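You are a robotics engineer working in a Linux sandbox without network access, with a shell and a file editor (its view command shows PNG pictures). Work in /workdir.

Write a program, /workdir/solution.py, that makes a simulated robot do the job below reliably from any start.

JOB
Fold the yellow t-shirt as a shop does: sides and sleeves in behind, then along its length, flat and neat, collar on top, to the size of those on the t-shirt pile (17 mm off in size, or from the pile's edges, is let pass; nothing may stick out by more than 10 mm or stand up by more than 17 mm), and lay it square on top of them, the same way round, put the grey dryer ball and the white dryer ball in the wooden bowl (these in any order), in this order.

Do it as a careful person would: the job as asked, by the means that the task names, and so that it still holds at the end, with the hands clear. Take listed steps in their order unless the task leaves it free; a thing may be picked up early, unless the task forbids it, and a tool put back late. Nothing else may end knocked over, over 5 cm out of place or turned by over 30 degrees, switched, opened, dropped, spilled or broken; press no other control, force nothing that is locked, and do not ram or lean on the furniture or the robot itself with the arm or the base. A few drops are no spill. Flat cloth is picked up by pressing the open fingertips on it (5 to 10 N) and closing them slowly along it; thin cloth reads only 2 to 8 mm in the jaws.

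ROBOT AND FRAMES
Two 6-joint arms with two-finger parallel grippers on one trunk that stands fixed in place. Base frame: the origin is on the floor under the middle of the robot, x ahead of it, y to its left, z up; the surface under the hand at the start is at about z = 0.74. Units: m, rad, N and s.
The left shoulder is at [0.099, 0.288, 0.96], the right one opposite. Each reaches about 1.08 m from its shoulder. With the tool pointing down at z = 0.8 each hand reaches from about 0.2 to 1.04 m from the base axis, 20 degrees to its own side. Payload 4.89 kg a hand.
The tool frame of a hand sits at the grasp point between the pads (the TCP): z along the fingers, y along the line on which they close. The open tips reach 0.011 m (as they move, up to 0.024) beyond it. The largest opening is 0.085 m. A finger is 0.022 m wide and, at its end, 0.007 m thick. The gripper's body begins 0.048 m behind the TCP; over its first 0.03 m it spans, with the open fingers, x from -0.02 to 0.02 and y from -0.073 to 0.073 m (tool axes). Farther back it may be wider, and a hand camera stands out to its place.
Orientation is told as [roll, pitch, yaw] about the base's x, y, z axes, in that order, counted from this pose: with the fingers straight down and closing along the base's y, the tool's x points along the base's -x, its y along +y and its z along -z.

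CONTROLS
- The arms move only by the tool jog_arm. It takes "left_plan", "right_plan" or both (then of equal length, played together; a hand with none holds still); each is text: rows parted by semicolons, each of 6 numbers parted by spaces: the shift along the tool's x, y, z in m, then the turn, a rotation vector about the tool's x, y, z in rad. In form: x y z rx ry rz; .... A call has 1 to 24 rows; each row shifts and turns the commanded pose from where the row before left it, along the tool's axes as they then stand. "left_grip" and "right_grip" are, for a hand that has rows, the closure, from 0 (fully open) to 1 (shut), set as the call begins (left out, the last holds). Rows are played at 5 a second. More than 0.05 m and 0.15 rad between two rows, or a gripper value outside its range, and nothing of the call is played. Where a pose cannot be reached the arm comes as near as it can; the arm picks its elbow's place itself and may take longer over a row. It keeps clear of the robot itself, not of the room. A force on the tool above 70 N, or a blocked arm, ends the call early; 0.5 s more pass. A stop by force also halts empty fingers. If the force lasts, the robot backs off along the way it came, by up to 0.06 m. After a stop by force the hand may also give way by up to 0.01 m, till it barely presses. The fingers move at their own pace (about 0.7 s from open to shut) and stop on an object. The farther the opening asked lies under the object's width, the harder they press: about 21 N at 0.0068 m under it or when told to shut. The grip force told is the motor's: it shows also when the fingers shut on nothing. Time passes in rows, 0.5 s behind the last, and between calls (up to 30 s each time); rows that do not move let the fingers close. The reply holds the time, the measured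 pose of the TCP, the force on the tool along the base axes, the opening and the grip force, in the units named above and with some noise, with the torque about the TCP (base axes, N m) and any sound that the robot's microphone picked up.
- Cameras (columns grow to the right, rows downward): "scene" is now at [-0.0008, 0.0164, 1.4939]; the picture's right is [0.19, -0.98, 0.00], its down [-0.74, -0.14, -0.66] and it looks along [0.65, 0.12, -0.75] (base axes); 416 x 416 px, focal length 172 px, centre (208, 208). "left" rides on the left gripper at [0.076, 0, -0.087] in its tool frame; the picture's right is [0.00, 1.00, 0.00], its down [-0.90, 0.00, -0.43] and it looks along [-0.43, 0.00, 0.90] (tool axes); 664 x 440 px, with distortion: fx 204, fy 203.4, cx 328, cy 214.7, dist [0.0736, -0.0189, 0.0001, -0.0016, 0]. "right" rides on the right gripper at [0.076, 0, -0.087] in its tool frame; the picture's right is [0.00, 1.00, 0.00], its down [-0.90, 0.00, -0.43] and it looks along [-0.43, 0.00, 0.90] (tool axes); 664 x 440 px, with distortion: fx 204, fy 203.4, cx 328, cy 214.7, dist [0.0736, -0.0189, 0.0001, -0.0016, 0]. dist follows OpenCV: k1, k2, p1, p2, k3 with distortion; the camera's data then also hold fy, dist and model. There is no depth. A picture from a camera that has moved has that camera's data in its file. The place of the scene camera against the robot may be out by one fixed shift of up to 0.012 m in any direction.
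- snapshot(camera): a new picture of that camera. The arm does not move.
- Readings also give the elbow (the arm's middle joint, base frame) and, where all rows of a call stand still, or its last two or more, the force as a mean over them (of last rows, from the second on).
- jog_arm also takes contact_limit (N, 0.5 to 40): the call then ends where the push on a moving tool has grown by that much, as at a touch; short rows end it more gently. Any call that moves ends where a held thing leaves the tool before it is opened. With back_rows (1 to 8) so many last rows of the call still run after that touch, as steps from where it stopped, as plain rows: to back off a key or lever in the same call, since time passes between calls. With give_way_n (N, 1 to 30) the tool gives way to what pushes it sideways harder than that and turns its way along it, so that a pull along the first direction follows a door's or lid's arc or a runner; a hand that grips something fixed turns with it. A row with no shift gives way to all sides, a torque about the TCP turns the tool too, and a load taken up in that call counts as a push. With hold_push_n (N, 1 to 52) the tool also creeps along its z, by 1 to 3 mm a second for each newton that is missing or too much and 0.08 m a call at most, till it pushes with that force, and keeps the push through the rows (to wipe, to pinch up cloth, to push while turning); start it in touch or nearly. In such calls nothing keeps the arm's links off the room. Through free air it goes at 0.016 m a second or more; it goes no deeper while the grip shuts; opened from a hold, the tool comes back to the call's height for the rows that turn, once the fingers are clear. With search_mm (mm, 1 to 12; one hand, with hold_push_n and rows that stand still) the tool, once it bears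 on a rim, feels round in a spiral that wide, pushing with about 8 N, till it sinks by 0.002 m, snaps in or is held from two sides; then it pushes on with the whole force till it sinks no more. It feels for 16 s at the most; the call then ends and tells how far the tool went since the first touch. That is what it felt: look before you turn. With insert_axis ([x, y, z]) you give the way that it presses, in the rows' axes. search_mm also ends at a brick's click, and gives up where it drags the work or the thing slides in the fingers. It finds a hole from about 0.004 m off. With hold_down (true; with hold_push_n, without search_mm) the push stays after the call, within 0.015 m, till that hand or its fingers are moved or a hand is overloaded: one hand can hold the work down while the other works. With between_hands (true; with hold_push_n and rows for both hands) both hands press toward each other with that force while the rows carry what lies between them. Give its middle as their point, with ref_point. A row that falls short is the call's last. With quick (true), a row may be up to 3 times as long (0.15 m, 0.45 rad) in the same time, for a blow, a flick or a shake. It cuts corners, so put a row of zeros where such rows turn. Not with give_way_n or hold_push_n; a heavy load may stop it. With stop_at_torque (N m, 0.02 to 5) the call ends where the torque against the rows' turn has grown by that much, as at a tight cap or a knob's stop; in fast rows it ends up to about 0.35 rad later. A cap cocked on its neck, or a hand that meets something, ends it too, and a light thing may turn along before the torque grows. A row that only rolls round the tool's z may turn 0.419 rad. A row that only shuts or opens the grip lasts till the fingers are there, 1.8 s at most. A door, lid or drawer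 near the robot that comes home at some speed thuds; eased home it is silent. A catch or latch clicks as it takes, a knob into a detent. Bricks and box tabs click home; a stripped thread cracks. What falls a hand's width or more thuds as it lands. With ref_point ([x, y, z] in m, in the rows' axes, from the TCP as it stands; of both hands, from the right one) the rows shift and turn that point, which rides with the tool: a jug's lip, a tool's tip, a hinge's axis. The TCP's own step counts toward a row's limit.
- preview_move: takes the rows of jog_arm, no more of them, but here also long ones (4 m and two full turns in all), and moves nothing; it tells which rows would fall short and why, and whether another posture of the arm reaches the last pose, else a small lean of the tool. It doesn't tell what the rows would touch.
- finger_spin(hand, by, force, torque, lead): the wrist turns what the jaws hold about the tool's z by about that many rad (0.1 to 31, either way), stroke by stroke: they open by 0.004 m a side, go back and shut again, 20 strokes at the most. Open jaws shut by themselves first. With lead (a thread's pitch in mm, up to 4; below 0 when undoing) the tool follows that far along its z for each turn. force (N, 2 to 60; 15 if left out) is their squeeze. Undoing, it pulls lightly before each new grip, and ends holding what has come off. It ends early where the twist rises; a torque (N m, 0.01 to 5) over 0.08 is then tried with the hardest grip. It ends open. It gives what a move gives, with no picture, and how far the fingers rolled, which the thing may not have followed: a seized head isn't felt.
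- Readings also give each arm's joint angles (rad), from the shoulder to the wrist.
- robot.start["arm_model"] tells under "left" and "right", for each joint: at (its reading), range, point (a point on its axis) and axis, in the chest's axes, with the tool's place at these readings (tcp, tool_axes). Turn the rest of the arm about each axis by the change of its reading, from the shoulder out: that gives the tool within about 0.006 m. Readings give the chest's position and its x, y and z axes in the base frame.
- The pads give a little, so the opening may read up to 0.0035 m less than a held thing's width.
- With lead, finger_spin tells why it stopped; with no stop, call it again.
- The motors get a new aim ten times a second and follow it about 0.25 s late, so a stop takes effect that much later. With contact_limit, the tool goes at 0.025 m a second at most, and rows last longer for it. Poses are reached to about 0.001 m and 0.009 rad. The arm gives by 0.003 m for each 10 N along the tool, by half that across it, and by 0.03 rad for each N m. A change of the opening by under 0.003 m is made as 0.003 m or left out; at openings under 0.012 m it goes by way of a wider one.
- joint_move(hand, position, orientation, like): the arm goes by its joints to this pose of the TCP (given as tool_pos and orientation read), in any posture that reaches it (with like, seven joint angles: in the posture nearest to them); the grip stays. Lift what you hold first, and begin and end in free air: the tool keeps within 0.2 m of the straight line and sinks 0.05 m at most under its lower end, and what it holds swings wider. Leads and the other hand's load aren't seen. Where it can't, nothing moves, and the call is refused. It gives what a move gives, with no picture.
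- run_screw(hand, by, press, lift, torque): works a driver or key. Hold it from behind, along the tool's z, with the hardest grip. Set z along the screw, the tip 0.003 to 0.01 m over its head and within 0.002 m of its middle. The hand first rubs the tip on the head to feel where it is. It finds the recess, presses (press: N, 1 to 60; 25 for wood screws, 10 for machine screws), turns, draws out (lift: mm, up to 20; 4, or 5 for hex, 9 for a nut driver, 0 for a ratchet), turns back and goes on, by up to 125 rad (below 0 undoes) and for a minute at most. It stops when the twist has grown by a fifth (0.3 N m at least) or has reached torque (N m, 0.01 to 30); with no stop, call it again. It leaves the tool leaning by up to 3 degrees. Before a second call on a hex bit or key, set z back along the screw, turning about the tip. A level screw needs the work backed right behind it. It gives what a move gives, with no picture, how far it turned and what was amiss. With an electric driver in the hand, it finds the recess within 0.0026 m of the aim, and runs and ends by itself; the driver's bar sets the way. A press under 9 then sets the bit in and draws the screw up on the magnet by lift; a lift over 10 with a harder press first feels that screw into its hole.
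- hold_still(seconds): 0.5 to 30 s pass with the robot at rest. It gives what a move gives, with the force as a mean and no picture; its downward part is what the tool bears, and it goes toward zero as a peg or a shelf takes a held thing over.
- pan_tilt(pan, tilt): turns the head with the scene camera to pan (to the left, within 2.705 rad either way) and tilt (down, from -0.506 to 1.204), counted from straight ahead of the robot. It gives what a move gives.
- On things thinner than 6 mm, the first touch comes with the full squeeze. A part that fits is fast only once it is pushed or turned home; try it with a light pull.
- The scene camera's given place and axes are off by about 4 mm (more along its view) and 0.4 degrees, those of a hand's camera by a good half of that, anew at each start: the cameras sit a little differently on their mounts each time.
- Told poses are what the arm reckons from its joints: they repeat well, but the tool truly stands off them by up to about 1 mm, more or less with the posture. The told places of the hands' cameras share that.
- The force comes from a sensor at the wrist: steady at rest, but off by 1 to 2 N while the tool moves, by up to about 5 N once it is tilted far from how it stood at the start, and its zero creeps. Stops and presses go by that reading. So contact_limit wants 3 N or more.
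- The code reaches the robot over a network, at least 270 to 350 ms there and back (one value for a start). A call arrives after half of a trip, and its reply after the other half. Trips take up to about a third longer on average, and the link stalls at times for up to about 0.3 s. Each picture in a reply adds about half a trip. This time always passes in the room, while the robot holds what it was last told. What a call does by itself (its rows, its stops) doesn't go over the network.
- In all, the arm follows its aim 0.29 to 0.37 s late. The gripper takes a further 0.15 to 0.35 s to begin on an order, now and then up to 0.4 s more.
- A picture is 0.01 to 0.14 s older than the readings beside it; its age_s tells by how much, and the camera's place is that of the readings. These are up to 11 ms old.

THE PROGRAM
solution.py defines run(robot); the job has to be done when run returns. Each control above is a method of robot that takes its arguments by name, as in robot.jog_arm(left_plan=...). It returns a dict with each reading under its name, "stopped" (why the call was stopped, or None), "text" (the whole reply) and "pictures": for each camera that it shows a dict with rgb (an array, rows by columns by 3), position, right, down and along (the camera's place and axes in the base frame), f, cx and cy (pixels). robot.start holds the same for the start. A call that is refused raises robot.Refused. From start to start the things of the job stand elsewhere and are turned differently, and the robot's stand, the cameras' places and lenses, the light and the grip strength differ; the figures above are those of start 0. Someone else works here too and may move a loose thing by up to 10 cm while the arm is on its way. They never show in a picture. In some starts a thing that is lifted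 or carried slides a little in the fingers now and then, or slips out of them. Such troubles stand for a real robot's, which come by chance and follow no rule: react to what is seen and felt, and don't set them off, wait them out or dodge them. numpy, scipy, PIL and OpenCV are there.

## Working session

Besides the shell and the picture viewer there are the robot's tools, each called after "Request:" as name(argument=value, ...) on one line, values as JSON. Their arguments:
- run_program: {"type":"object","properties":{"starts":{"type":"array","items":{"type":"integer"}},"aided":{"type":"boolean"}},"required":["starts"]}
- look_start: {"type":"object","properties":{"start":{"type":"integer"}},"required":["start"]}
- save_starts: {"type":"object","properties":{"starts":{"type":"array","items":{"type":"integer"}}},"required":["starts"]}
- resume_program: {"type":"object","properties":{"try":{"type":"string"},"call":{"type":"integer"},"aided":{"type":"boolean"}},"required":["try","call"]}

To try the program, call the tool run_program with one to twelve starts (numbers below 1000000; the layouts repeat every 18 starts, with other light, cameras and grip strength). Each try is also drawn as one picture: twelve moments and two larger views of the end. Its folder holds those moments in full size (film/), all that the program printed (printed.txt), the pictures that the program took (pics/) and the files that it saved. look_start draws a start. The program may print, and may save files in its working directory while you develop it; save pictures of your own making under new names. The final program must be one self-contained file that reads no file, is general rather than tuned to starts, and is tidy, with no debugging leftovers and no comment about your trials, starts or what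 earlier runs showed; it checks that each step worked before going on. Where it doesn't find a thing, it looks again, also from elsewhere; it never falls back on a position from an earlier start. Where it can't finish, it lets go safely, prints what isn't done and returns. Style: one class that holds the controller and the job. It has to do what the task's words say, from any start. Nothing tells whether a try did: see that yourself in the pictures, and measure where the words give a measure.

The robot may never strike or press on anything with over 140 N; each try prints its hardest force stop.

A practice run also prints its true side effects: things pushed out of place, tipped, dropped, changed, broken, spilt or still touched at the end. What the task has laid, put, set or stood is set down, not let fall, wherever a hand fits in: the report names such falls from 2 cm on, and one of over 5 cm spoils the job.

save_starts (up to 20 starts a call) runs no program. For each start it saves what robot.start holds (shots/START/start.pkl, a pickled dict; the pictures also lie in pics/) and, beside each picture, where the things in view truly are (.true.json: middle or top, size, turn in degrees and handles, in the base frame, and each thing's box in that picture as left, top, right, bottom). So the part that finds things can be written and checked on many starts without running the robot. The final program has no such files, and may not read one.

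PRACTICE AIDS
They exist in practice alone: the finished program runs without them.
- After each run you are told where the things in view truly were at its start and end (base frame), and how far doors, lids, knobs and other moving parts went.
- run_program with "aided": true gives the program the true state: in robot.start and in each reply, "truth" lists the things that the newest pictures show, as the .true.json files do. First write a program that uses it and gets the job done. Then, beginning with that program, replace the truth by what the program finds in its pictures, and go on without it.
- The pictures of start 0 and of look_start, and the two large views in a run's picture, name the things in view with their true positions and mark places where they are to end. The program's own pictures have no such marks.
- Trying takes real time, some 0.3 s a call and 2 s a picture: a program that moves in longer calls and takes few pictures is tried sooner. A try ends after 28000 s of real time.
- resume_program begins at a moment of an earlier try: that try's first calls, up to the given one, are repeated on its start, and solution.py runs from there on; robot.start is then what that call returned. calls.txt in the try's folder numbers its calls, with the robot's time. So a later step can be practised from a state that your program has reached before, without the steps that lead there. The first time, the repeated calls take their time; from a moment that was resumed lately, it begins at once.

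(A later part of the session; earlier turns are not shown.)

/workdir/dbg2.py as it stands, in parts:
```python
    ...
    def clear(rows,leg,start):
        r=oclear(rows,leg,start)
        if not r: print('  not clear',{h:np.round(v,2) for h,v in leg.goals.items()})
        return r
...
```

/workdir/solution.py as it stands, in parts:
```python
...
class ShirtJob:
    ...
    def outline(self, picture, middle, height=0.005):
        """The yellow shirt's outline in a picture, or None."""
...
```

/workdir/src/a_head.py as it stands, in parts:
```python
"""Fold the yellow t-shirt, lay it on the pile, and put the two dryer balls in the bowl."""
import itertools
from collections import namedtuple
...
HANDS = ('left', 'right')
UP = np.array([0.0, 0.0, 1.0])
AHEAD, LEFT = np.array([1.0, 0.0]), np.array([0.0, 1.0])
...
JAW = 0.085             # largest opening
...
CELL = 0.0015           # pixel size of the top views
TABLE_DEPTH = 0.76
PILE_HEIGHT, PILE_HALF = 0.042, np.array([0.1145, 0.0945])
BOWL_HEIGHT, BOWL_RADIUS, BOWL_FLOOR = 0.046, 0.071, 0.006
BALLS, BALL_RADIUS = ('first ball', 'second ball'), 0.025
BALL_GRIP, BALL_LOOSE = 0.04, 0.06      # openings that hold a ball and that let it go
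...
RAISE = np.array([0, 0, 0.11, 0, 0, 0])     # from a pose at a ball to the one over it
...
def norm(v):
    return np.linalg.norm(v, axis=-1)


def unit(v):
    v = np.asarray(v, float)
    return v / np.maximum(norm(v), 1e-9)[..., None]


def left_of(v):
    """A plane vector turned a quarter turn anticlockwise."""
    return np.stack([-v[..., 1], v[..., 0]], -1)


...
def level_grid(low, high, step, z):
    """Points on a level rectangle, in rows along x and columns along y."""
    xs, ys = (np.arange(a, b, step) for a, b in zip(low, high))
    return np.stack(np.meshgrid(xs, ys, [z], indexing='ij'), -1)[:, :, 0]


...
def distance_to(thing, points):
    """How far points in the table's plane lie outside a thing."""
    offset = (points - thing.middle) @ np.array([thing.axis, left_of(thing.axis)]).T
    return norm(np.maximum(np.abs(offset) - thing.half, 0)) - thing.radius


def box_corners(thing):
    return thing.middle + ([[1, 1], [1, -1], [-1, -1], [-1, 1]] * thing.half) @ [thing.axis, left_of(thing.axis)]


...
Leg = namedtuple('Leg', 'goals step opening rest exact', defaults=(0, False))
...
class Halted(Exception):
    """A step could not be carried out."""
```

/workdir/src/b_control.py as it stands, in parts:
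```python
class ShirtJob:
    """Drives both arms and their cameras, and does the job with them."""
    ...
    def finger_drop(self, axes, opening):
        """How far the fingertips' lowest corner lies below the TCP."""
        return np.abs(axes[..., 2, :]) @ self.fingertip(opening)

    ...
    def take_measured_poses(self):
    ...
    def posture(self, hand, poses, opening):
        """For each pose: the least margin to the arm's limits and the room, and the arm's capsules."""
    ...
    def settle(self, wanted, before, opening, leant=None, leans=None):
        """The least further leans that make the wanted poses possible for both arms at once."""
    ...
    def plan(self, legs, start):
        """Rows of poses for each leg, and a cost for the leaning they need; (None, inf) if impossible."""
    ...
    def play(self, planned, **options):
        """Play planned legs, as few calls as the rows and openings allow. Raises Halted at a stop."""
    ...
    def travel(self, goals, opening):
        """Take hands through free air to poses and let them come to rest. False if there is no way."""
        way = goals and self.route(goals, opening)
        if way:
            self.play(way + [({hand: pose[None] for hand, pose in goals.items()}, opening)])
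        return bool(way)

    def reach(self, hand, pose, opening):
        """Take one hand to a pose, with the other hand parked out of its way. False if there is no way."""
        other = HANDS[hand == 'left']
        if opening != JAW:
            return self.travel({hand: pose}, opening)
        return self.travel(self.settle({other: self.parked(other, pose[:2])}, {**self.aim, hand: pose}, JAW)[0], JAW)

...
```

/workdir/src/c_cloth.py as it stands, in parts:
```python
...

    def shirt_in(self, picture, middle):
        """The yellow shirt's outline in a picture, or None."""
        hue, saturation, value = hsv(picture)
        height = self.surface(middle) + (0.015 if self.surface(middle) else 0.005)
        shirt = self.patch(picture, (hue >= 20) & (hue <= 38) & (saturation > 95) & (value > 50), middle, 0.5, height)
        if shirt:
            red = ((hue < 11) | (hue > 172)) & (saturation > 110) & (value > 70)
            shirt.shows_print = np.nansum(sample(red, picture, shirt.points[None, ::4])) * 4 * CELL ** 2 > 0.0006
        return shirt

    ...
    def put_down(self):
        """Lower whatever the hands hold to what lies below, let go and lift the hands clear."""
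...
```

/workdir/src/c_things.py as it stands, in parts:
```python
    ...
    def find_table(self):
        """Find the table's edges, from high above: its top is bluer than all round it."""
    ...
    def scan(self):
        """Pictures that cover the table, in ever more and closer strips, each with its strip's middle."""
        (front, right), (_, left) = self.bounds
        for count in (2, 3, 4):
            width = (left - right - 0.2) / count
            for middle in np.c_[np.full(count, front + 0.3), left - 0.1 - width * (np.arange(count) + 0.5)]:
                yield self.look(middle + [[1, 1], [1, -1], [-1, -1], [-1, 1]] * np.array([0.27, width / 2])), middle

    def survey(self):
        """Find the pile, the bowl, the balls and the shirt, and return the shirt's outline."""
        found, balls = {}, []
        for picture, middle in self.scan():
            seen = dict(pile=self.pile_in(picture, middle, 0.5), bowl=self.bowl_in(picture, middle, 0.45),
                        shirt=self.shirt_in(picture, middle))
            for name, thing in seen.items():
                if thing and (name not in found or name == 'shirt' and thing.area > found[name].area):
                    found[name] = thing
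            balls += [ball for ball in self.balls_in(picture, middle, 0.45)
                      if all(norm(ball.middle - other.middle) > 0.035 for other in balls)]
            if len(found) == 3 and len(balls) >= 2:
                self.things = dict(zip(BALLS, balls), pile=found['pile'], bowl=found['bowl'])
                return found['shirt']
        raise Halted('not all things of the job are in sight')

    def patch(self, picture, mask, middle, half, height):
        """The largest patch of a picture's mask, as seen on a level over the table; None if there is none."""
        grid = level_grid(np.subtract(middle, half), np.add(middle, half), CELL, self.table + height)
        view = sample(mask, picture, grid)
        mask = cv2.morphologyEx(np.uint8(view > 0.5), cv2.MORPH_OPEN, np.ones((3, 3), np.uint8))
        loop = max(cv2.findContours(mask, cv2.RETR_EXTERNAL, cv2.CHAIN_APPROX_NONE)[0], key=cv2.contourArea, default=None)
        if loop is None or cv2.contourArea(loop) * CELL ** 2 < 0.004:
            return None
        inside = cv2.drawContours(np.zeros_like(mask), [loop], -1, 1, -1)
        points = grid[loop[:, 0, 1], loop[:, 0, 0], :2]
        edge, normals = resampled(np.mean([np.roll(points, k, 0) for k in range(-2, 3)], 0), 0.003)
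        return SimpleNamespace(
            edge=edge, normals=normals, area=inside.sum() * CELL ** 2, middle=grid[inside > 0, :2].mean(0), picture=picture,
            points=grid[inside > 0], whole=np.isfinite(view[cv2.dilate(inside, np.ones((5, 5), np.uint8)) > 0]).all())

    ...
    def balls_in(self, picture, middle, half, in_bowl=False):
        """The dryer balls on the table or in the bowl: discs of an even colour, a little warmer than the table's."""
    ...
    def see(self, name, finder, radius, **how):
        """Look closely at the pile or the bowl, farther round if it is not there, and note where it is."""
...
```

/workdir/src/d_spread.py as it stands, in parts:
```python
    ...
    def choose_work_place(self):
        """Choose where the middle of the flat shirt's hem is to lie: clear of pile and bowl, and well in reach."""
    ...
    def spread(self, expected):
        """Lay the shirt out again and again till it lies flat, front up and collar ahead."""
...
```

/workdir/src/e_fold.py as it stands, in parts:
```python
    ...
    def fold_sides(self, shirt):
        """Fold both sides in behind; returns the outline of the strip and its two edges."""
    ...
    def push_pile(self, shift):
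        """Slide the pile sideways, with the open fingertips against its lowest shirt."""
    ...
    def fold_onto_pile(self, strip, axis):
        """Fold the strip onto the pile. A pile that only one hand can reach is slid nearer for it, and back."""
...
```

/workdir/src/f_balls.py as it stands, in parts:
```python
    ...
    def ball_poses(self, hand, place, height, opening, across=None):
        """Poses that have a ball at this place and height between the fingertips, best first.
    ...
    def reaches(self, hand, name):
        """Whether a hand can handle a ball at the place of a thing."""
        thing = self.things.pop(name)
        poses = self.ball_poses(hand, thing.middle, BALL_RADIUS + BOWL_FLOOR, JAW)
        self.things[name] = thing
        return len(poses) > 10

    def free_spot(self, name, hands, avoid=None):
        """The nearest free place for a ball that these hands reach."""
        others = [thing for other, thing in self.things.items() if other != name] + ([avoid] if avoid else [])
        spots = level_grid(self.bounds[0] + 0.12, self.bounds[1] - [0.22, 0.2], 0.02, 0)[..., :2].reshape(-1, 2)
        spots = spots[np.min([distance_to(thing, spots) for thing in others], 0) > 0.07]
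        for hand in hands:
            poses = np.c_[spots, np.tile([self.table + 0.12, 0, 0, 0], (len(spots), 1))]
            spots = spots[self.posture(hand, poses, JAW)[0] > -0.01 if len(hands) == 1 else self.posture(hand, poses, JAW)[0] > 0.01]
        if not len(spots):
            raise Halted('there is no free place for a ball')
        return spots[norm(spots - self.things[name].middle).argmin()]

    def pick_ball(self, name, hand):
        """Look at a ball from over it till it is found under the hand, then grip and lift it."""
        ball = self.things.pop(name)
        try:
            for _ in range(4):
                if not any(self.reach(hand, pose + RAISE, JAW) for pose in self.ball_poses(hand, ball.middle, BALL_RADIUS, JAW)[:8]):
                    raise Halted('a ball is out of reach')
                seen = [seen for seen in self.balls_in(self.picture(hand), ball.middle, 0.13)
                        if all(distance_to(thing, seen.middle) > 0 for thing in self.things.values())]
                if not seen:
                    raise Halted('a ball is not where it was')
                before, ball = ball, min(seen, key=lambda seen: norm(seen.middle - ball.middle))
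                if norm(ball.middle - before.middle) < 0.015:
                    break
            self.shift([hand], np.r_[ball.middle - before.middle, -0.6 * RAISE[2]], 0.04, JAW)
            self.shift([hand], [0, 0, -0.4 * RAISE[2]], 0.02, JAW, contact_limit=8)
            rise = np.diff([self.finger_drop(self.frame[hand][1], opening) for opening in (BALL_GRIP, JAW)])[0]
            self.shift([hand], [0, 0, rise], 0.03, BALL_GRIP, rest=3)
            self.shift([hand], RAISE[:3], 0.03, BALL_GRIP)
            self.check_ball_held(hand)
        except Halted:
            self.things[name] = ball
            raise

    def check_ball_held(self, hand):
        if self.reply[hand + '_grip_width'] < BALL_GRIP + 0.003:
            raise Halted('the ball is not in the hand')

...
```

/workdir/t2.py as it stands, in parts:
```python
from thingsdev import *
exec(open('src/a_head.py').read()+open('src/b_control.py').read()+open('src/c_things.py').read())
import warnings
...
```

```bash
cd /workdir; mkdir -p old; mv src/d_exp.py old/; cp src/y_exp.py old/y_exp_013.py; cp mock.py old/mock_013.py
python3 - <<'E'
import re
p='src/c_things.py'; s=open(p).read()
a=s.index('    def survey(self):'); b=s.index('    def patch(self')
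s=s[:a]+'''    def survey(self, names, ball_count):
        """Scan the table till these things and so many loose balls are found; returns the shirt's outline."""
        finders = dict(pile=self.pile_in, bowl=self.bowl_in, shirt=self.shirt_in)
        found, balls = {}, []
        for picture, middle in self.scan():
            for name in names:
                thing = finders[name](picture, middle, 0.5)
                if thing and (name not in found or name == 'shirt' and thing.area > found[name].area):
                    found[name] = thing
            balls += [ball for ball in self.balls_in(picture, middle, 0.45)
                      if all(norm(ball.middle - other.middle) > 0.035 for other in balls)]
            if len(found) == len(names) and len(balls) >= ball_count:
                shirt = found.pop('shirt', None)
                kept = {name: thing for name, thing in self.things.items() if name not in BALLS}
                self.things = kept | found | dict(zip(BALLS, balls))
                return shirt
        raise Halted('not all things of the job are in sight')

'''+s[b:]
open(p,'w').write(s)
p='src/c_cloth.py'; s=open(p).read()
s=s.replace("def shirt_in(self, picture, middle):","def shirt_in(self, picture, middle, half=0.5):").replace("(value > 50), middle, 0.5, height)","(value > 50), middle, half, height)")
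open(p,'w').write(s)

p='src/f_balls.py'; s=open(p).read()
a=s.index('    def free_spot('); b=s.index('    def pick_ball(')
s=s[:a]+'''    def free_spot(self, near, hands, avoid=()):
        """The nearest free place for a ball that these hands reach."""
        spots = level_grid(self.bounds[0] + 0.12, self.bounds[1] - [0.22, 0.2], 0.02, 0)[..., :2].reshape(-1, 2)
        spots = spots[np.min([distance_to(thing, spots) for thing in (*self.things.values(), *avoid)], 0) > 0.07]
        for hand in hands:
            poses = np.c_[spots, np.tile([self.table + 0.12, 0, 0, 0], (len(spots), 1))]
            spots = spots[self.posture(hand, poses, JAW)[0] > (-0.01 if len(hands) == 1 else 0.01)]
        if not len(spots):
            raise Halted('there is no free place for a ball')
        return spots[norm(spots - near).argmin()]

'''+s[b:]
a=s.index('    def check_ball_held(')
s=s[:a]+'''    def holds_ball(self, hand):
        return self.opening[hand] == BALL_GRIP and self.reply[hand + '_grip_width'] > BALL_GRIP + 0.003

    def set_opening(self, hand, opening):
        """Open or close the fingers, with the TCP staying where it is."""
        drops = [self.finger_drop(self.frame[hand][1], width) for width in (opening, self.opening[hand])]
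        self.shift([hand], [0, 0, drops[1] - drops[0]], 0.03, opening, rest=3)

    def set_ball_down(self, hand, place, floor, across=None):
        """Lower the ball in a hand till it touches down, let go of it and lift the hand."""
        poses = self.ball_poses(hand, place, floor + BALL_RADIUS, BALL_GRIP, across)
        down = next((pose for pose in poses[:8] if self.reach(hand, pose + RAISE, BALL_GRIP)), None)
        if down is None or not self.holds_ball(hand):
            raise Halted('the ball could not be carried to its place')
        self.shift([hand], -0.5 * RAISE[:3], 0.04, BALL_GRIP)
        try:
            self.shift([hand], -0.54 * RAISE[:3], 0.01, BALL_GRIP, contact_limit=4)
        except Halted as touch:
            self.note('touch', round(self.aim[hand][2] - down[2], 4), touch)
        if self.aim[hand][2] < down[2] + 0.02:
            self.set_opening(hand, BALL_LOOSE)
        self.shift([hand], RAISE[:3], 0.03, self.opening[hand])
        if self.opening[hand] != BALL_LOOSE:
            raise Halted('something is in the way of the ball')

    def move_ball(self, name, hands, avoid=()):
        """Move a ball with the first of these hands to a free place that they all reach."""
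        ball = self.things[name]
        spot = self.free_spot(ball.middle, hands, avoid)
        self.pick_ball(name, hands[0])
        self.set_ball_down(hands[0], spot, 0.0)
        self.things[name] = ball._replace(middle=spot)

    def put_ball_in_bowl(self, name, hand):
        """Set a ball down in the bowl, at one side of it, opposite a ball that is there."""
        self.pick_ball(name, hand)
        picture = self.see('bowl', self.bowl_in, 0.085, hands=[hand], opening=BALL_GRIP)
        bowl = self.things.pop('bowl')
        try:
            inside = self.balls_in(picture, bowl.middle, 0.045, True)
            side = unit(bowl.middle - (inside[0].middle if inside else self.arms[hand].base[:2]))
            place = inside[0].middle + 0.052 * side if inside else bowl.middle + 0.024 * side
            offset = np.clip((place - bowl.middle) @ side, 0.018, 0.04)
            self.note('bowl', bowl.middle, 'inside', [b.middle for b in inside], 'offset', offset)
            self.set_ball_down(hand, bowl.middle + offset * side, BOWL_FLOOR, left_of(side))
        finally:
            self.things['bowl'] = bowl

    def hands_for(self, name):
        """The hands that reach a ball, those that also reach the bowl first."""
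        hands = sorted((hand for hand in HANDS[::-1] if self.reaches(hand, name)), key=lambda hand: not self.reaches(hand, 'bowl'))
        if not hands:
            raise Halted('a ball is out of reach')
        return hands

    def clear_work_place(self, work_place):
        for name in BALLS:
            if distance_to(work_place, self.things[name].middle) < BALL_RADIUS:
                self.move_ball(name, self.hands_for(name)[-1:], [work_place])

    def bring_ball(self, name):
        """Put a ball in the bowl, by way of the table if no one hand reaches both."""
        hand = self.hands_for(name)[0]
        if not self.reaches(hand, 'bowl'):
            other = HANDS[hand == 'left']
            self.move_ball(name, [hand, other])
            hand = other
        self.put_ball_in_bowl(name, hand)
'''
s=s.replace('''            rise = np.diff([self.finger_drop(self.frame[hand][1], opening) for opening in (BALL_GRIP, JAW)])[0]
            self.shift([hand], [0, 0, rise], 0.03, BALL_GRIP, rest=3)
            self.shift([hand], RAISE[:3], 0.03, BALL_GRIP)
            self.check_ball_held(hand)
''','''            self.set_opening(hand, BALL_GRIP)
            self.shift([hand], RAISE[:3], 0.03, BALL_GRIP)
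            if not self.holds_ball(hand):
                raise Halted('the fingers missed the ball')
''')
open(p,'w').write(s)
E
cat > src/g_job.py <<'E'

    # ---- The job ----

    def let_go(self):
        """Set down whatever a hand still holds, and lift the hands clear."""
        for hand in filter(self.holds_ball, HANDS):
            with contextlib.suppress(Halted):
                self.set_ball_down(hand, self.free_spot(self.aim[hand][:2], [hand]), 0.0)
        self.put_down()

    def fold_shirt(self):
        """One go at spreading the shirt, folding it and laying it on the pile."""
        shirt = self.survey(['shirt', 'bowl'] + ['pile'] * ('pile' not in self.things), len(BALLS))
        self.clear_work_place(self.choose_work_place())
        misfit = self.fold_onto_pile(*self.fold_sides(self.spread(shirt.edge[::6])))
        if misfit > FIT_LIMIT:
            raise Halted('the shirt does not lie neatly on the pile')

    def fill_bowl(self):
        """One go at putting the balls that are still on the table in the bowl."""
        missing = len(BALLS) - self.balls_in_bowl()
        if missing:
            self.survey([], missing)
            for name in [name for name in BALLS if name in self.things]:
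                self.bring_ball(name)
            if self.balls_in_bowl() < len(BALLS):
                raise Halted('a ball is not in the bowl')

    def balls_in_bowl(self):
        picture = self.see('bowl', self.bowl_in, 0.1)
        return len(self.balls_in(picture, self.things['bowl'].middle, 0.05, True))

    def keep_trying(self, step, what, tries):
        """Repeat a step till it has worked; says so if it never has."""
        for _ in range(tries):
            try:
                step()
                return True
            except (Halted, self.robot.Refused) as reason:
                print('A go at %s ended early: %s.' % (what, reason))
                self.take_measured_poses()
                self.let_go()
        print('Not done: %s.' % what)
        return False

    def park(self):
        rest = {hand: np.r_[0.45, self.arms[hand].base[1] * 0.7, self.table + 0.3, 0, 0, 0] for hand in HANDS}
        if not self.travel(self.settle(rest, self.aim, JAW)[0], JAW):
            raise Halted('there is no way to the resting place')

    def do_job(self):
        if self.keep_trying(self.find_table, 'finding the table', 2):
            self.keep_trying(self.fold_shirt, 'folding the t-shirt onto the pile', 3)
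            if 'bowl' in self.things:
                self.keep_trying(self.fill_bowl, 'putting the balls in the bowl', 5)
        self.keep_trying(self.park, 'taking the hands clear', 2)
E
cat > src/z_run.py <<'E'


def run(robot):
    ShirtJob(robot).do_job()
E
sed -i 's/^import itertools/import contextlib\nimport itertools/' src/a_head.py
sed -i 's/^TABLE_DEPTH = 0.76/TABLE_DEPTH = 0.76\nFIT_LIMIT = 0.017       # how far the folded shirt may be off the pile/' src/a_head.py
cat > src/y_base.py <<'E'

import os, re, time
class Spy:
    def __init__(s, robot, out): s.r = robot; s.out = out; s.start = robot.start; s.Refused = robot.Refused; s.n = 0
    def __getattr__(s, k): return getattr(s.r, k)
    def snapshot(s, camera):
        r = s.r.snapshot(camera=camera); s.last = camera
        print('  PIC#%d' % s.n, camera, file=s.out, flush=True); s.n += 1
        for t in r.get('truth', []):
            if t['name'] == 'yellow t-shirt': print('       shirt top', t['top_z'], 'own', t['own_corners'], 'neck', t['neck'], 'corners', t['corners'], file=s.out, flush=True)
            if 'folded blue' in t['name']: print('      ', t['name'], t['centre'], t['yaw'], file=s.out, flush=True)
            if 'ball' in t['name'] or 'bowl' in t['name']: print('      ', t['name'], t['centre'], file=s.out, flush=True)
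        return r
class TimeUp(Exception): pass
class Dev(ShirtJob):
    cap = 1e9
    def note(self, *a): print(*a, file=self.out, flush=True)
    def jog(self, rows, opening, options):
        if self.reply['time_s'] > self.cap: raise TimeUp()
        try: super().jog(rows, opening, options)
        finally:
            L = self.reply
            self.note('[%.0f] t %s n%d o%.3f' % (time.time()-self.t0, L['time_s'], len(next(iter(rows.values()))), opening), (L['stopped'] or '')[:90],
                   *[f"|{h[0]} {np.round(self.aim[h], 3).tolist()} F{L[h+'_wrist_force'][2]} w{L[h+'_grip_width']}" for h in rows], *[l[:200] for l in L['text'].split('\n') if 'short by' in l])
    def pair(self):
        h = self.robot.last; right = self.frame[h][1][:, 1]
        for d in (0.09, -0.09):
            goal = {h: self.aim[h] + np.r_[d*right, 0, 0, 0]}
            way = self.plan([Leg(goal, 0.1, JAW, 1, True)], self.aim)[0]
            if way:
                self.play(way); self.note('PAIR'); return self.robot.snapshot(camera=h)
    def survey(self, *a):
        r = super().survey(*a); self.note('SURVEY', self.bounds.round(3).tolist(), {k: t.middle.round(3).tolist() for k, t in self.things.items()}); return r
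def run(robot):
    out = open('log.txt', 'w'); c = Exp(Spy(robot, out)); c.out = out; c.t0 = time.time()
    try: c.job(int(re.findall(r'\d+', os.getcwd())[-1]))
    except TimeUp: c.note('TIME UP')
    except Exception:
        import traceback; c.note(traceback.format_exc())
E
cat > src/p_probe.py <<'E'

class Exp(Dev):
    def job(self, start):
        self.V = dict(shift=0.002, stretch=0.006, tilt3=0.55, gather3=0.045)
        self.find_table()
        self.survey(['shirt', 'bowl', 'pile'], 2)
        self.clear_work_place(self.choose_work_place()); self.note('hem', self.hem)
        self.see('pile', self.pile_in, 0.17); home = self.things['pile']
        if home.middle[1] < -0.6:
            shift = self.hem[1] - PILE_HALF[1] - box_corners(home)[:, 1].max() - 0.03
            self.note('push by', shift)
            self.push_pile(shift * LEFT); self.see('pile', self.pile_in, 0.17); self.note('PILE', self.things['pile'])
            self.push_pile(home.middle - self.things['pile'].middle); self.see('pile', self.pile_in, 0.17); self.note('PILE', self.things['pile'], home)
        self.keep_trying(self.fill_bowl, 'putting the balls in the bowl', 3)
        self.keep_trying(self.park, 'parking', 2)
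E
cat > build.sh <<'E'
#!/bin/bash
# build.sh [dev file]
cd /workdir/src
if [ -n "$1" ]; then tail="y_base.py $1.py"; else tail=z_run.py; fi
cat a_head.py b_control.py c_things.py c_cloth.py d_spread.py e_fold.py f_balls.py g_job.py $tail > ../solution.py
python3 -m py_compile ../solution.py
E
chmod +x build.sh; ./build.sh p_probe; cat src/f_balls.py | sed -n 1,70p; cat lastpics.py lib.py ortho.py mont.py
```

```text
    # ---- The balls ----

    def ball_poses(self, hand, place, height, opening, across=None):
        """Poses that have a ball at this place and height between the fingertips, best first.

        The fingers close along the given line, or else where they keep farthest from other things.
        """
        yaws = np.arange(-6, 7) * np.pi / 6 if across is None else wrapped(angle_of(across) + np.array([0.5, -0.5]) * np.pi)
        turns, tcp, axes = self.turned_poses(yaws, opening)
        poses = np.c_[np.r_[place, self.table + height] - BALL_DEPTH * axes[:, :, 2] - tcp, turns[:, 3:]]
        fingers = place + 0.05 * np.stack([axes[:, :2, 1], -axes[:, :2, 1]])
        room = np.min([distance_to(thing, fingers).min(0) for thing in self.things.values()], 0)
        cost = norm(poses[:, 4:]) + 2 * np.abs(axes[:, 2, 1]) - 20 * np.minimum(room, 0.03) + 0.05 * np.abs(poses[:, 3] - self.aim[hand][3])
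        good = (self.posture(hand, poses, opening)[0] > 0.004) & (self.posture(hand, poses + RAISE, opening)[0] > 0.004)
        good &= norm(poses[:, 4:]) < 0.6
        return poses[good][np.argsort(cost[good])]

    def reaches(self, hand, name):
        """Whether a hand can handle a ball at the place of a thing."""
        thing = self.things.pop(name)
        poses = self.ball_poses(hand, thing.middle, BALL_RADIUS + BOWL_FLOOR, JAW)
        self.things[name] = thing
        return len(poses) > 10

    def free_spot(self, near, hands, avoid=()):
        """The nearest free place for a ball that these hands reach."""
        spots = level_grid(self.bounds[0] + 0.12, self.bounds[1] - [0.22, 0.2], 0.02, 0)[..., :2].reshape(-1, 2)
        spots = spots[np.min([distance_to(thing, spots) for thing in (*self.things.values(), *avoid)], 0) > 0.07]
        for hand in hands:
            poses = np.c_[spots, np.tile([self.table + 0.12, 0, 0, 0], (len(spots), 1))]
            spots = spots[self.posture(hand, poses, JAW)[0] > (-0.01 if len(hands) == 1 else 0.01)]
        if not len(spots):
            raise Halted('there is no free place for a ball')
        return spots[norm(spots - near).argmin()]

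    def pick_ball(self, name, hand):
        """Look at a ball from over it till it is found under the hand, then grip and lift it."""
        ball = self.things.pop(name)
        try:
            for _ in range(4):
                if not any(self.reach(hand, pose + RAISE, JAW) for pose in self.ball_poses(hand, ball.middle, BALL_RADIUS, JAW)[:8]):
                    raise Halted('a ball is out of reach')
                seen = [seen for seen in self.balls_in(self.picture(hand), ball.middle, 0.13)
                        if all(distance_to(thing, seen.middle) > 0 for thing in self.things.values())]
                if not seen:
                    raise Halted('a ball is not where it was')
                before, ball = ball, min(seen, key=lambda seen: norm(seen.middle - ball.middle))
                if norm(ball.middle - before.middle) < 0.015:
                    break
            self.shift([hand], np.r_[ball.middle - before.middle, -0.6 * RAISE[2]], 0.04, JAW)
            self.shift([hand], [0, 0, -0.4 * RAISE[2]], 0.02, JAW, contact_limit=8)
            self.set_opening(hand, BALL_GRIP)
            self.shift([hand], RAISE[:3], 0.03, BALL_GRIP)
            if not self.holds_ball(hand):
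                raise Halted('the fingers missed the ball')
        except Halted:
            self.things[name] = ball
            raise

    def holds_ball(self, hand):
        return self.opening[hand] == BALL_GRIP and self.reply[hand + '_grip_width'] > BALL_GRIP + 0.003

    def set_opening(self, hand, opening):
        """Open or close the fingers, with the TCP staying where it is."""
        drops = [self.finger_drop(self.frame[hand][1], width) for width in (opening, self.opening[hand])]
        self.shift([hand], [0, 0, drops[1] - drops[0]], 0.03, opening, rest=3)

    def set_ball_down(self, hand, place, floor, across=None):
        """Lower the ball in a hand till it touches down, let go of it and lift the hand."""
import sys,glob,re
from ortho import *; from mont import mont
def dirs(run): return sorted(glob.glob(f'runs/{run}_*'),key=lambda d:int(re.findall(r'\d+',d)[-1]))
def hand_pics(d): return sorted(p for p in glob.glob(d+'/pics/*.png') if 'scene' not in p and '/000_' not in p)
def crop(path,half=0.3,res=0.0015):
    pic=load(path); m=yellow(pic['rgb'])
    if m.sum()<10: return np.zeros((int(2*half/res),)*2+(3,),np.uint8)
    v,u=np.nonzero(m); P=on_plane(pic,np.c_[u,v][::7],0.745); c=(P.max(0)+P.min(0))/2
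    return ortho(pic,c[0]-half,c[0]+half,c[1]-half,c[1]+half,res,0.745)
if __name__=='__main__':
    k=int(sys.argv[2]); D=dirs(sys.argv[1])
    mont([crop(hand_pics(d)[k]) for d in D],'v/a.png',cols=4,labels=[d[5:] for d in D])
import time
import numpy as np, cv2
from scipy.spatial.transform import Rotation as Rot, Slerp
R0 = np.diag([-1.0, 1.0, -1.0])
def rpy(r=0, p=0, y=0):
    return Rot.from_euler('xyz', [r, p, y]).as_matrix() @ R0
class Ctl:
    def __init__(s, robot):
        s.r = robot; s.last = robot.start
    def pose(s, h):
        return np.array(s.last[h+'_tool_pos'], float), rpy(*s.last[h+'_orientation'])
    def show(s, tag=''):
        L = s.last
        print(tag, 't', L['time_s'], L['stopped'], *[f"| {h[0]} {L[h+'_tool_pos']} {L[h+'_orientation']} F{L[h+'_wrist_force']} w{L[h+'_grip_width']} f{L[h+'_finger_force']}" for h in ('left','right')])
    def path(s, paths, grips={}, **kw):
        n = len(next(iter(paths.values())))
        for a in range(0, n, 24):
            args = dict(kw)
            for h, P in paths.items():
                p, R = s.pose(h) if a == 0 else P[a-1]
                rows = []
                for q, Q in P[a:a+24]:
                    rows.append(' '.join('%.5f' % v for v in np.r_[R.T @ (q-p), Rot.from_matrix(R.T @ Q).as_rotvec()]))
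                    p, R = q, Q
                args[h+'_plan'] = '; '.join(rows)
                if h in grips: args[h+'_grip'] = grips[h]
            s.last = s.r.jog_arm(**args)
            if s.last['stopped']: break
        return s.last
    def go(s, goals, step=0.045, turn=0.14, grips={}, nmin=1, **kw):
        n = nmin; seg = {}
        for h, (q, Q) in goals.items():
            p, R = s.pose(h)
            q = p if q is None else np.array(q, float); Q = R if Q is None else Q
            rv = Rot.from_matrix(R.T @ Q).as_rotvec()
            seg[h] = p, R, q, rv
            n = max(n, int(np.ceil(np.linalg.norm(q-p)/step)), int(np.ceil(np.linalg.norm(rv)/turn)))
        return s.path({h: [(p+(q-p)*k/n, R @ Rot.from_rotvec(rv*k/n).as_matrix()) for k in range(1, n+1)] for h, (p, R, q, rv) in seg.items()}, grips, **kw)
    def snap(s, cam):
        s.shot = s.r.snapshot(camera=cam)
        return s.shot['pictures'][cam]
def project(pic, P):
    d = np.asarray(P, float) - pic['position']
    z = d @ pic['along']; zz = np.maximum(z, 1e-3)
    x = d @ pic['right'] / zz; y = d @ pic['down'] / zz
    r2 = x*x + y*y
    ok = (z > 0.01)
    if pic.get('dist') is not None:
        k1, k2, p1, p2, k3 = pic['dist']
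        ok &= r2 < 4.2
        g = 1 + k1*r2 + k2*r2**2 + k3*r2**3
        x, y = x*g + 2*p1*x*y + p2*(r2+2*x*x), y*g + p1*(r2+2*y*y) + 2*p2*x*y
    u = np.where(ok, x*pic['f'] + pic['cx'] - 0.5, -1e4); v = np.where(ok, y*pic.get('fy', pic['f']) + pic['cy'] - 0.5, -1e4)
    return np.stack([u, v], -1)
def rays(pic, uv):
    uv = np.asarray(uv, float).reshape(-1, 2) + 0.5
    K = np.array([[pic['f'], 0, pic['cx']], [0, pic.get('fy', pic['f']), pic['cy']], [0, 0, 1]])
    D = np.asarray(pic['dist'], float) if pic.get('dist') is not None else np.zeros(5)
    n = cv2.undistortPointsIter(uv[:, None], K, D, None, None, (3, 30, 1e-6))[:, 0]
    return n[:, :1]*pic['right'] + n[:, 1:]*pic['down'] + np.asarray(pic['along'])
def on_plane(pic, uv, z):
    d = rays(pic, uv); o = np.asarray(pic['position'])
    return o + d*((z-o[2])/d[:, 2:])
def yellow(rgb):
    h = cv2.cvtColor(cv2.GaussianBlur(rgb, (0, 0), 0.8), cv2.COLOR_RGB2HSV)
    m = ((h[..., 0] >= 20) & (h[..., 0] <= 36) & (h[..., 1] > 110) & (h[..., 2] > 50)).astype(np.uint8)
    m = cv2.morphologyEx(m, cv2.MORPH_OPEN, np.ones((3, 3), np.uint8))
    n, lab, st, _ = cv2.connectedComponentsWithStats(m)
    if n < 2: return m*0
    return (lab == 1+np.argmax(st[1:, 4])).astype(np.uint8)
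def tee(reply):
    for t in reply.get('truth', []):
        if t['name'] == 'yellow t-shirt': return t
import json, pickle, numpy as np, cv2
from PIL import Image
from lib import *
def load(path):
    d=json.load(open(path.replace('.png','.json')))
    for k in ('position','right','down','along'): d[k]=np.array(d[k])
    d['rgb']=np.array(Image.open(path).convert('RGB'))
    return d
def ortho(pic,x0,x1,y0,y1,res,z=0.74,grid=0.1):
    xs=np.arange(x1,x0,-res); ys=np.arange(y1,y0,-res)
    X,Y=np.meshgrid(xs,ys,indexing='ij')
    uv=project(pic,np.stack([X,Y,np.full_like(X,z)],-1)).astype(np.float32)
    im=cv2.remap(pic['rgb'],uv[...,0],uv[...,1],cv2.INTER_CUBIC)
    if grid:
        for x in np.arange(np.ceil(x0/grid)*grid,x1,grid):
            r=int(round((x1-x)/res)); cv2.putText(im,'%.1f'%x,(0,r),0,0.35,(255,0,0))
            for y in np.arange(np.ceil(y0/grid)*grid,y1,grid):
                c=int(round((y1-y)/res)); cv2.circle(im,(c,r),1,(255,0,0),-1)
        for y in np.arange(np.ceil(y0/grid)*grid,y1,grid):
            cv2.putText(im,'%.1f'%y,(int((y1-y)/res)-10,im.shape[0]-3),0,0.3,(255,0,0))
    return im
import sys
from PIL import Image, ImageDraw
def mont(files, out, cols=3, crop=None, scale=1.0, labels=None):
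    ims=[]
    for i,f in enumerate(files):
        im=Image.open(f).convert('RGB') if isinstance(f,str) else Image.fromarray(f)
        if crop: im=im.crop(crop)
        if scale!=1: im=im.resize((int(im.width*scale),int(im.height*scale)),Image.LANCZOS)
        lab=labels[i] if labels else (f.replace('runs/','').replace('pics/','').replace('.png','') if isinstance(f,str) else '')
        d=ImageDraw.Draw(im); d.rectangle((0,0,6*len(lab)+2,11),fill=(0,0,0)); d.text((1,0),lab,fill=(255,255,255))
        ims.append(im)
    w=max(i.width for i in ims);h=max(i.height for i in ims)
    cols=min(cols,len(ims))
    W=Image.new('RGB',(w*cols,h*((len(ims)+cols-1)//cols)))
    for i,im in enumerate(ims): W.paste(im,(w*(i%cols),h*(i//cols)))
    W.save(out)
if __name__=='__main__':
    a=sys.argv[1:]; kw={}
    while '=' in a[0]:
        k,v=a.pop(0).split('='); kw[k]=eval(v)
    mont(a,'v/a.png',**kw)
```

Request:
run_program(starts=[0,1,2,3,5,6,7,9,13,14,16,17], aided=true)

```text
start 0: the program ran to its end; ended at 2 s after 2 calls; force stops 0; side effects: none; picture: runs/018_start0/film.png
truly, at the start (base frame, m): yellow t-shirt middle [0.494, 0.42, 0.766], its own corners (two of the hem, then the upper outer ends) [[0.513, 0.415, 0.741], [0.472, 0.468, 0.741], [0.446, 0.502, 0.745], [0.568, 0.355, 0.741]], the middle of its top edge [0.48, 0.534, 0.741], 24% lying open; grey dryer ball middle [0.778, -0.198, 0.765], turned -91.0 degrees; bowl top [0.662, 0.4, 0.746], turned -110.0 degrees; white dryer ball middle [0.672, -0.347, 0.765], turned -103.0 degrees; folded blue t-shirt middle [0.473, -0.317, 0.771], turned -90.0 degrees; wooden bowl middle [0.662, 0.4, 0.763], turned -110.0 degrees; folded green t-shirt middle [0.472, -0.326, 0.75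], turned -93.0 degrees
truly, at the end (base frame, m): yellow t-shirt middle [0.494, 0.42, 0.766], its own corners (two of the hem, then the upper outer ends) [[0.513, 0.415, 0.741], [0.472, 0.468, 0.741], [0.446, 0.502, 0.745], [0.568, 0.355, 0.741]], the middle of its top edge [0.48, 0.534, 0.741], 24% lying open; grey dryer ball middle [0.778, -0.198, 0.765], turned -91.0 degrees; bowl top [0.662, 0.4, 0.746], turned -110.0 degrees; white dryer ball middle [0.672, -0.347, 0.765], turned -103.0 degrees

start 1: the program ran to its end; ended at 3 s after 2 calls; force stops 0; side effects: none; picture: runs/018_start1/film.png
truly, at the start (base frame, m): yellow t-shirt middle [0.354, 0.384, 0.766], its own corners (two of the hem, then the upper outer ends) [[0.369, 0.373, 0.741], [0.354, 0.438, 0.741], [0.345, 0.479, 0.745], [0.394, 0.294, 0.741]], the middle of its top edge [0.389, 0.494, 0.741], 23% lying open; grey dryer ball middle [0.479, -0.232, 0.765], turned -78.0 degrees; bowl top [0.628, 0.461, 0.746], turned -64.0 degrees; white dryer ball middle [0.608, -0.27, 0.765], turned -88.0 degrees; wooden bowl middle [0.628, 0.461, 0.763], turned -64.0 degrees
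truly, at the end (base frame, m): yellow t-shirt middle [0.354, 0.384, 0.766], its own corners (two of the hem, then the upper outer ends) [[0.369, 0.373, 0.741], [0.354, 0.438, 0.741], [0.345, 0.479, 0.745], [0.394, 0.294, 0.741]], the middle of its top edge [0.389, 0.494, 0.741], 23% lying open; grey dryer ball middle [0.479, -0.232, 0.765], turned -78.0 degrees; bowl top [0.628, 0.461, 0.746], turned -64.0 degrees; white dryer ball middle [0.608, -0.27, 0.765], turned -88.0 degrees

start 2: the program ran to its end; ended at 2 s after 2 calls; force stops 0; side effects: none; picture: runs/018_start2/film.png
truly, at the start (base frame, m): yellow t-shirt middle [0.611, 0.424, 0.766], its own corners (two of the hem, then the upper outer ends) [[0.629, 0.421, 0.741], [0.584, 0.47, 0.741], [0.555, 0.501, 0.745], [0.691, 0.366, 0.741]], the middle of its top edge [0.586, 0.536, 0.741], 24% lying open; grey dryer ball middle [0.925, -0.195, 0.765], turned -117.0 degrees; bowl top [0.843, 0.452, 0.746], turned -94.0 degrees; white dryer ball middle [0.864, -0.4, 0.765], turned -64.0 degrees; folded blue t-shirt middle [0.606, -0.427, 0.771], turned -84.0 degrees; folded green t-shirt middle [0.608, -0.432, 0.75], turned -87.0 degrees; wooden bowl middle [0.843, 0.452, 0.763], turned -94.0 degrees
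truly, at the end (base frame, m): yellow t-shirt middle [0.611, 0.424, 0.766], its own corners (two of the hem, then the upper outer ends) [[0.629, 0.421, 0.741], [0.584, 0.47, 0.741], [0.555, 0.501, 0.745], [0.691, 0.366, 0.741]], the middle of its top edge [0.586, 0.536, 0.741], 24% lying open; grey dryer ball middle [0.925, -0.195, 0.765], turned -117.0 degrees; bowl top [0.843, 0.452, 0.746], turned -94.0 degrees; white dryer ball middle [0.864, -0.4, 0.765], turned -64.0 degrees

start 3: the program ran to its end; ended at 2 s after 2 calls; force stops 0; side effects: none; picture: runs/018_start3/film.png
truly, at the start (base frame, m): yellow t-shirt middle [0.321, 0.374, 0.766], its own corners (two of the hem, then the upper outer ends) [[0.339, 0.368, 0.741], [0.303, 0.424, 0.741], [0.28, 0.46, 0.745], [0.389, 0.303, 0.741]], the middle of its top edge [0.317, 0.489, 0.741], 24% lying open; grey dryer ball middle [0.693, -0.32, 0.765], turned -119.0 degrees; bowl top [0.542, 0.274, 0.746], turned -89.0 degrees; white dryer ball middle [0.641, -0.406, 0.765], turned -117.0 degrees; wooden bowl middle [0.542, 0.274, 0.763], turned -89.0 degrees; laundry whitener box middle [0.84, 0.55, 0.825], turned -84.0 degrees; folded blue t-shirt middle [0.379, -0.399, 0.771], turned -88.0 degrees
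truly, at the end (base frame, m): yellow t-shirt middle [0.321, 0.374, 0.766], its own corners (two of the hem, then the upper outer ends) [[0.339, 0.368, 0.741], [0.303, 0.424, 0.741], [0.28, 0.46, 0.745], [0.389, 0.303, 0.741]], the middle of its top edge [0.317, 0.489, 0.741], 24% lying open; grey dryer ball middle [0.693, -0.32, 0.765], turned -119.0 degrees; bowl top [0.542, 0.274, 0.746], turned -89.0 degrees; white dryer ball middle [0.641, -0.406, 0.765], turned -117.0 degrees

start 5: the program ran to its end; ended at 5 s after 5 calls; force stops 0; side effects: none; picture: runs/018_start5/film.png
truly, at the start (base frame, m): yellow t-shirt middle [0.651, 0.487, 0.766], its own corners (two of the hem, then the upper outer ends) [[0.668, 0.479, 0.741], [0.64, 0.539, 0.741], [0.621, 0.577, 0.745], [0.71, 0.408, 0.741]], the middle of its top edge [0.661, 0.602, 0.741], 24% lying open; grey dryer ball middle [0.928, -0.128, 0.765], turned -108.0 degrees; bowl top [0.896, 0.532, 0.746], turned -103.0 degrees; white dryer ball middle [0.901, -0.276, 0.765], turned -103.0 degrees
truly, at the end (base frame, m): yellow t-shirt middle [0.651, 0.487, 0.766], its own corners (two of the hem, then the upper outer ends) [[0.668, 0.479, 0.741], [0.64, 0.539, 0.741], [0.621, 0.577, 0.745], [0.71, 0.408, 0.741]], the middle of its top edge [0.661, 0.602, 0.741], 24% lying open; grey dryer ball middle [0.928, -0.128, 0.765], turned -108.0 degrees; bowl top [0.896, 0.532, 0.746], turned -103.0 degrees; white dryer ball middle [0.901, -0.276, 0.765], turned -103.0 degrees; folded blue t-shirt middle [0.667, -0.133, 0.771], turned -79.0 degrees; folded green t-shirt middle [0.669, -0.135, 0.75], turned -81.0 degrees

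start 6: the program ran to its end; ended at 3 s after 2 calls; force stops 0; side effects: none; picture: runs/018_start6/film.png
truly, at the start (base frame, m): yellow t-shirt middle [0.354, 0.476, 0.766], its own corners (two of the hem, then the upper outer ends) [[0.37, 0.465, 0.741], [0.351, 0.529, 0.741], [0.338, 0.569, 0.745], [0.401, 0.389, 0.741]], the middle of its top edge [0.381, 0.587, 0.741], 24% lying open; grey dryer ball middle [0.597, -0.302, 0.765], turned -68.0 degrees; bowl top [0.592, 0.304, 0.746], turned -59.0 degrees; white dryer ball middle [0.677, -0.347, 0.765], turned -107.0 degrees; wooden bowl middle [0.592, 0.304, 0.763], turned -59.0 degrees; laundry whitener box middle [0.84, 0.65, 0.825], turned -84.0 degrees; folded blue t-shirt middle [0.358, -0.367, 0.771], turned -86.0 degrees
truly, at the end (base frame, m): yellow t-shirt middle [0.354, 0.476, 0.766], its own corners (two of the hem, then the upper outer ends) [[0.37, 0.465, 0.741], [0.351, 0.529, 0.741], [0.338, 0.569, 0.745], [0.401, 0.389, 0.741]], the middle of its top edge [0.381, 0.587, 0.741], 24% lying open; grey dryer ball middle [0.597, -0.302, 0.765], turned -68.0 degrees; bowl top [0.592, 0.304, 0.746], turned -59.0 degrees; white dryer ball middle [0.677, -0.347, 0.765], turned -107.0 degrees

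start 7: the program ran to its end; ended at 3 s after 2 calls; force stops 0; side effects: none; picture: runs/018_start7/film.png
truly, at the start (base frame, m): yellow t-shirt middle [0.409, 0.011, 0.766], its own corners (two of the hem, then the upper outer ends) [[0.428, 0.007, 0.741], [0.386, 0.059, 0.741], [0.359, 0.092, 0.745], [0.485, -0.052, 0.741]], the middle of its top edge [0.393, 0.125, 0.741], 24% lying open; grey dryer ball middle [0.721, -0.731, 0.765], turned -97.0 degrees; bowl top [0.577, 0.045, 0.746], turned -90.0 degrees; white dryer ball middle [0.624, -0.74, 0.765], turned -127.0 degrees; wooden bowl middle [0.577, 0.045, 0.763], turned -90.0 degrees; folded blue t-shirt middle [0.419, -0.775, 0.771], turned -78.0 degrees; folded green t-shirt middle [0.421, -0.777, 0.75], turned -80.0 degrees
truly, at the end (base frame, m): yellow t-shirt middle [0.409, 0.011, 0.766], its own corners (two of the hem, then the upper outer ends) [[0.428, 0.007, 0.741], [0.386, 0.059, 0.741], [0.359, 0.092, 0.745], [0.485, -0.052, 0.741]], the middle of its top edge [0.393, 0.125, 0.741], 24% lying open; grey dryer ball middle [0.721, -0.731, 0.765], turned -97.0 degrees; bowl top [0.577, 0.045, 0.746], turned -90.0 degrees; white dryer ball middle [0.624, -0.74, 0.765], turned -127.0 degrees

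start 9: the program ran to its end; ended at 2 s after 2 calls; force stops 0; side effects: none; picture: runs/018_start9/film.png
truly, at the start (base frame, m): yellow t-shirt middle [0.639, 0.383, 0.766], its own corners (two of the hem, then the upper outer ends) [[0.657, 0.376, 0.741], [0.626, 0.435, 0.741], [0.606, 0.472, 0.745], [0.702, 0.307, 0.741]], the middle of its top edge [0.645, 0.498, 0.741], 24% lying open; grey dryer ball middle [0.948, -0.212, 0.765], turned -87.0 degrees; bowl top [0.843, 0.313, 0.746], turned -105.0 degrees; white dryer ball middle [0.889, -0.429, 0.765], turned -118.0 degrees; folded blue t-shirt middle [0.62, -0.427, 0.771], turned -99.0 degrees; folded green t-shirt middle [0.617, -0.44, 0.75], turned -102.0 degrees
truly, at the end (base frame, m): yellow t-shirt middle [0.639, 0.383, 0.766], its own corners (two of the hem, then the upper outer ends) [[0.657, 0.376, 0.741], [0.626, 0.435, 0.741], [0.606, 0.472, 0.745], [0.702, 0.307, 0.741]], the middle of its top edge [0.645, 0.498, 0.741], 24% lying open; grey dryer ball middle [0.948, -0.212, 0.765], turned -87.0 degrees; bowl top [0.843, 0.313, 0.746], turned -105.0 degrees; white dryer ball middle [0.889, -0.429, 0.765], turned -118.0 degrees

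start 13: the program ran to its end; ended at 2 s after 2 calls; force stops 0; side effects: none; picture: runs/018_start13/film.png
truly, at the start (base frame, m): yellow t-shirt middle [0.61, -0.05, 0.766], its own corners (two of the hem, then the upper outer ends) [[0.626, -0.058, 0.741], [0.599, 0.003, 0.741], [0.58, 0.041, 0.745], [0.668, -0.13, 0.741]], the middle of its top edge [0.621, 0.065, 0.741], 24% lying open; grey dryer ball middle [0.812, -0.723, 0.765], turned -58.0 degrees; bowl top [0.851, 0.019, 0.746], turned -88.0 degrees; white dryer ball middle [0.809, -0.824, 0.765], turned -102.0 degrees; wooden bowl middle [0.851, 0.019, 0.763], turned -88.0 degrees
truly, at the end (base frame, m): yellow t-shirt middle [0.61, -0.05, 0.766], its own corners (two of the hem, then the upper outer ends) [[0.626, -0.058, 0.741], [0.599, 0.003, 0.741], [0.58, 0.041, 0.745], [0.668, -0.13, 0.741]], the middle of its top edge [0.621, 0.065, 0.741], 24% lying open; grey dryer ball middle [0.812, -0.723, 0.765], turned -58.0 degrees; bowl top [0.851, 0.019, 0.746], turned -88.0 degrees; white dryer ball middle [0.809, -0.824, 0.765], turned -102.0 degrees

start 14: the program ran to its end; ended at 2 s after 2 calls; force stops 0; side effects: none; picture: runs/018_start14/film.png
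truly, at the start (base frame, m): yellow t-shirt middle [0.616, 0.309, 0.766], its own corners (two of the hem, then the upper outer ends) [[0.632, 0.299, 0.741], [0.61, 0.362, 0.741], [0.595, 0.401, 0.745], [0.667, 0.224, 0.741]], the middle of its top edge [0.638, 0.422, 0.741], 23% lying open; grey dryer ball middle [0.788, -0.236, 0.765], turned -67.0 degrees; bowl top [0.839, 0.501, 0.746], turned -117.0 degrees; white dryer ball middle [0.906, -0.439, 0.765], turned -108.0 degrees; wooden bowl middle [0.839, 0.501, 0.763], turned -117.0 degrees; folded blue t-shirt middle [0.623, -0.435, 0.771], turned -94.0 degrees; folded green t-shirt middle [0.621, -0.447, 0.75], turned -96.0 degrees
truly, at the end (base frame, m): yellow t-shirt middle [0.616, 0.309, 0.766], its own corners (two of the hem, then the upper outer ends) [[0.632, 0.299, 0.741], [0.61, 0.362, 0.741], [0.595, 0.401, 0.745], [0.667, 0.224, 0.741]], the middle of its top edge [0.638, 0.422, 0.741], 23% lying open; grey dryer ball middle [0.788, -0.236, 0.765], turned -67.0 degrees; bowl top [0.839, 0.501, 0.746], turned -117.0 degrees; white dryer ball middle [0.906, -0.439, 0.765], turned -108.0 degrees

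start 16: the program ran to its end; ended at 2 s after 2 calls; force stops 0; side effects: none; picture: runs/018_start16/film.png
truly, at the start (base frame, m): yellow t-shirt middle [0.545, 0.489, 0.766], its own corners (two of the hem, then the upper outer ends) [[0.563, 0.482, 0.741], [0.529, 0.54, 0.741], [0.508, 0.576, 0.745], [0.611, 0.415, 0.741]], the middle of its top edge [0.546, 0.604, 0.741], 24% lying open; grey dryer ball middle [0.84, -0.097, 0.765], turned -98.0 degrees; bowl top [0.742, 0.362, 0.746], turned -67.0 degrees; white dryer ball middle [0.728, -0.309, 0.765], turned -83.0 degrees; folded blue t-shirt middle [0.516, -0.314, 0.771], turned -90.0 degrees; folded green t-shirt middle [0.515, -0.324, 0.75], turned -93.0 degrees; wooden bowl middle [0.742, 0.362, 0.763], turned -67.0 degrees
truly, at the end (base frame, m): yellow t-shirt middle [0.545, 0.489, 0.766], its own corners (two of the hem, then the upper outer ends) [[0.563, 0.482, 0.741], [0.529, 0.54, 0.741], [0.508, 0.576, 0.745], [0.611, 0.415, 0.741]], the middle of its top edge [0.546, 0.604, 0.741], 24% lying open; grey dryer ball middle [0.84, -0.097, 0.765], turned -98.0 degrees; bowl top [0.742, 0.362, 0.746], turned -67.0 degrees; white dryer ball middle [0.728, -0.309, 0.765], turned -83.0 degrees

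start 17: the program ran to its end; ended at 3 s after 2 calls; force stops 0; side effects: none; picture: runs/018_start17/film.png
truly, at the start (base frame, m): yellow t-shirt middle [0.735, 0.302, 0.766], its own corners (two of the hem, then the upper outer ends) [[0.752, 0.294, 0.741], [0.723, 0.354, 0.741], [0.703, 0.392, 0.745], [0.795, 0.224, 0.741]], the middle of its top edge [0.743, 0.417, 0.741], 24% lying open; grey dryer ball middle [0.923, -0.341, 0.765], turned -56.0 degrees; bowl top [0.96, 0.426, 0.746], turned -104.0 degrees; white dryer ball middle [0.916, -0.441, 0.765], turned -103.0 degrees; folded blue t-shirt middle [0.723, -0.332, 0.771], turned -93.0 degrees; folded green t-shirt middle [0.721, -0.344, 0.75], turned -96.0 degrees
truly, at the end (base frame, m): yellow t-shirt middle [0.735, 0.302, 0.766], its own corners (two of the hem, then the upper outer ends) [[0.752, 0.294, 0.741], [0.723, 0.354, 0.741], [0.703, 0.392, 0.745], [0.795, 0.224, 0.741]], the middle of its top edge [0.743, 0.417, 0.741], 24% lying open; grey dryer ball middle [0.923, -0.341, 0.765], turned -56.0 degrees; bowl top [0.96, 0.426, 0.746], turned -104.0 degrees; white dryer ball middle [0.916, -0.441, 0.765], turned -103.0 degrees
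```

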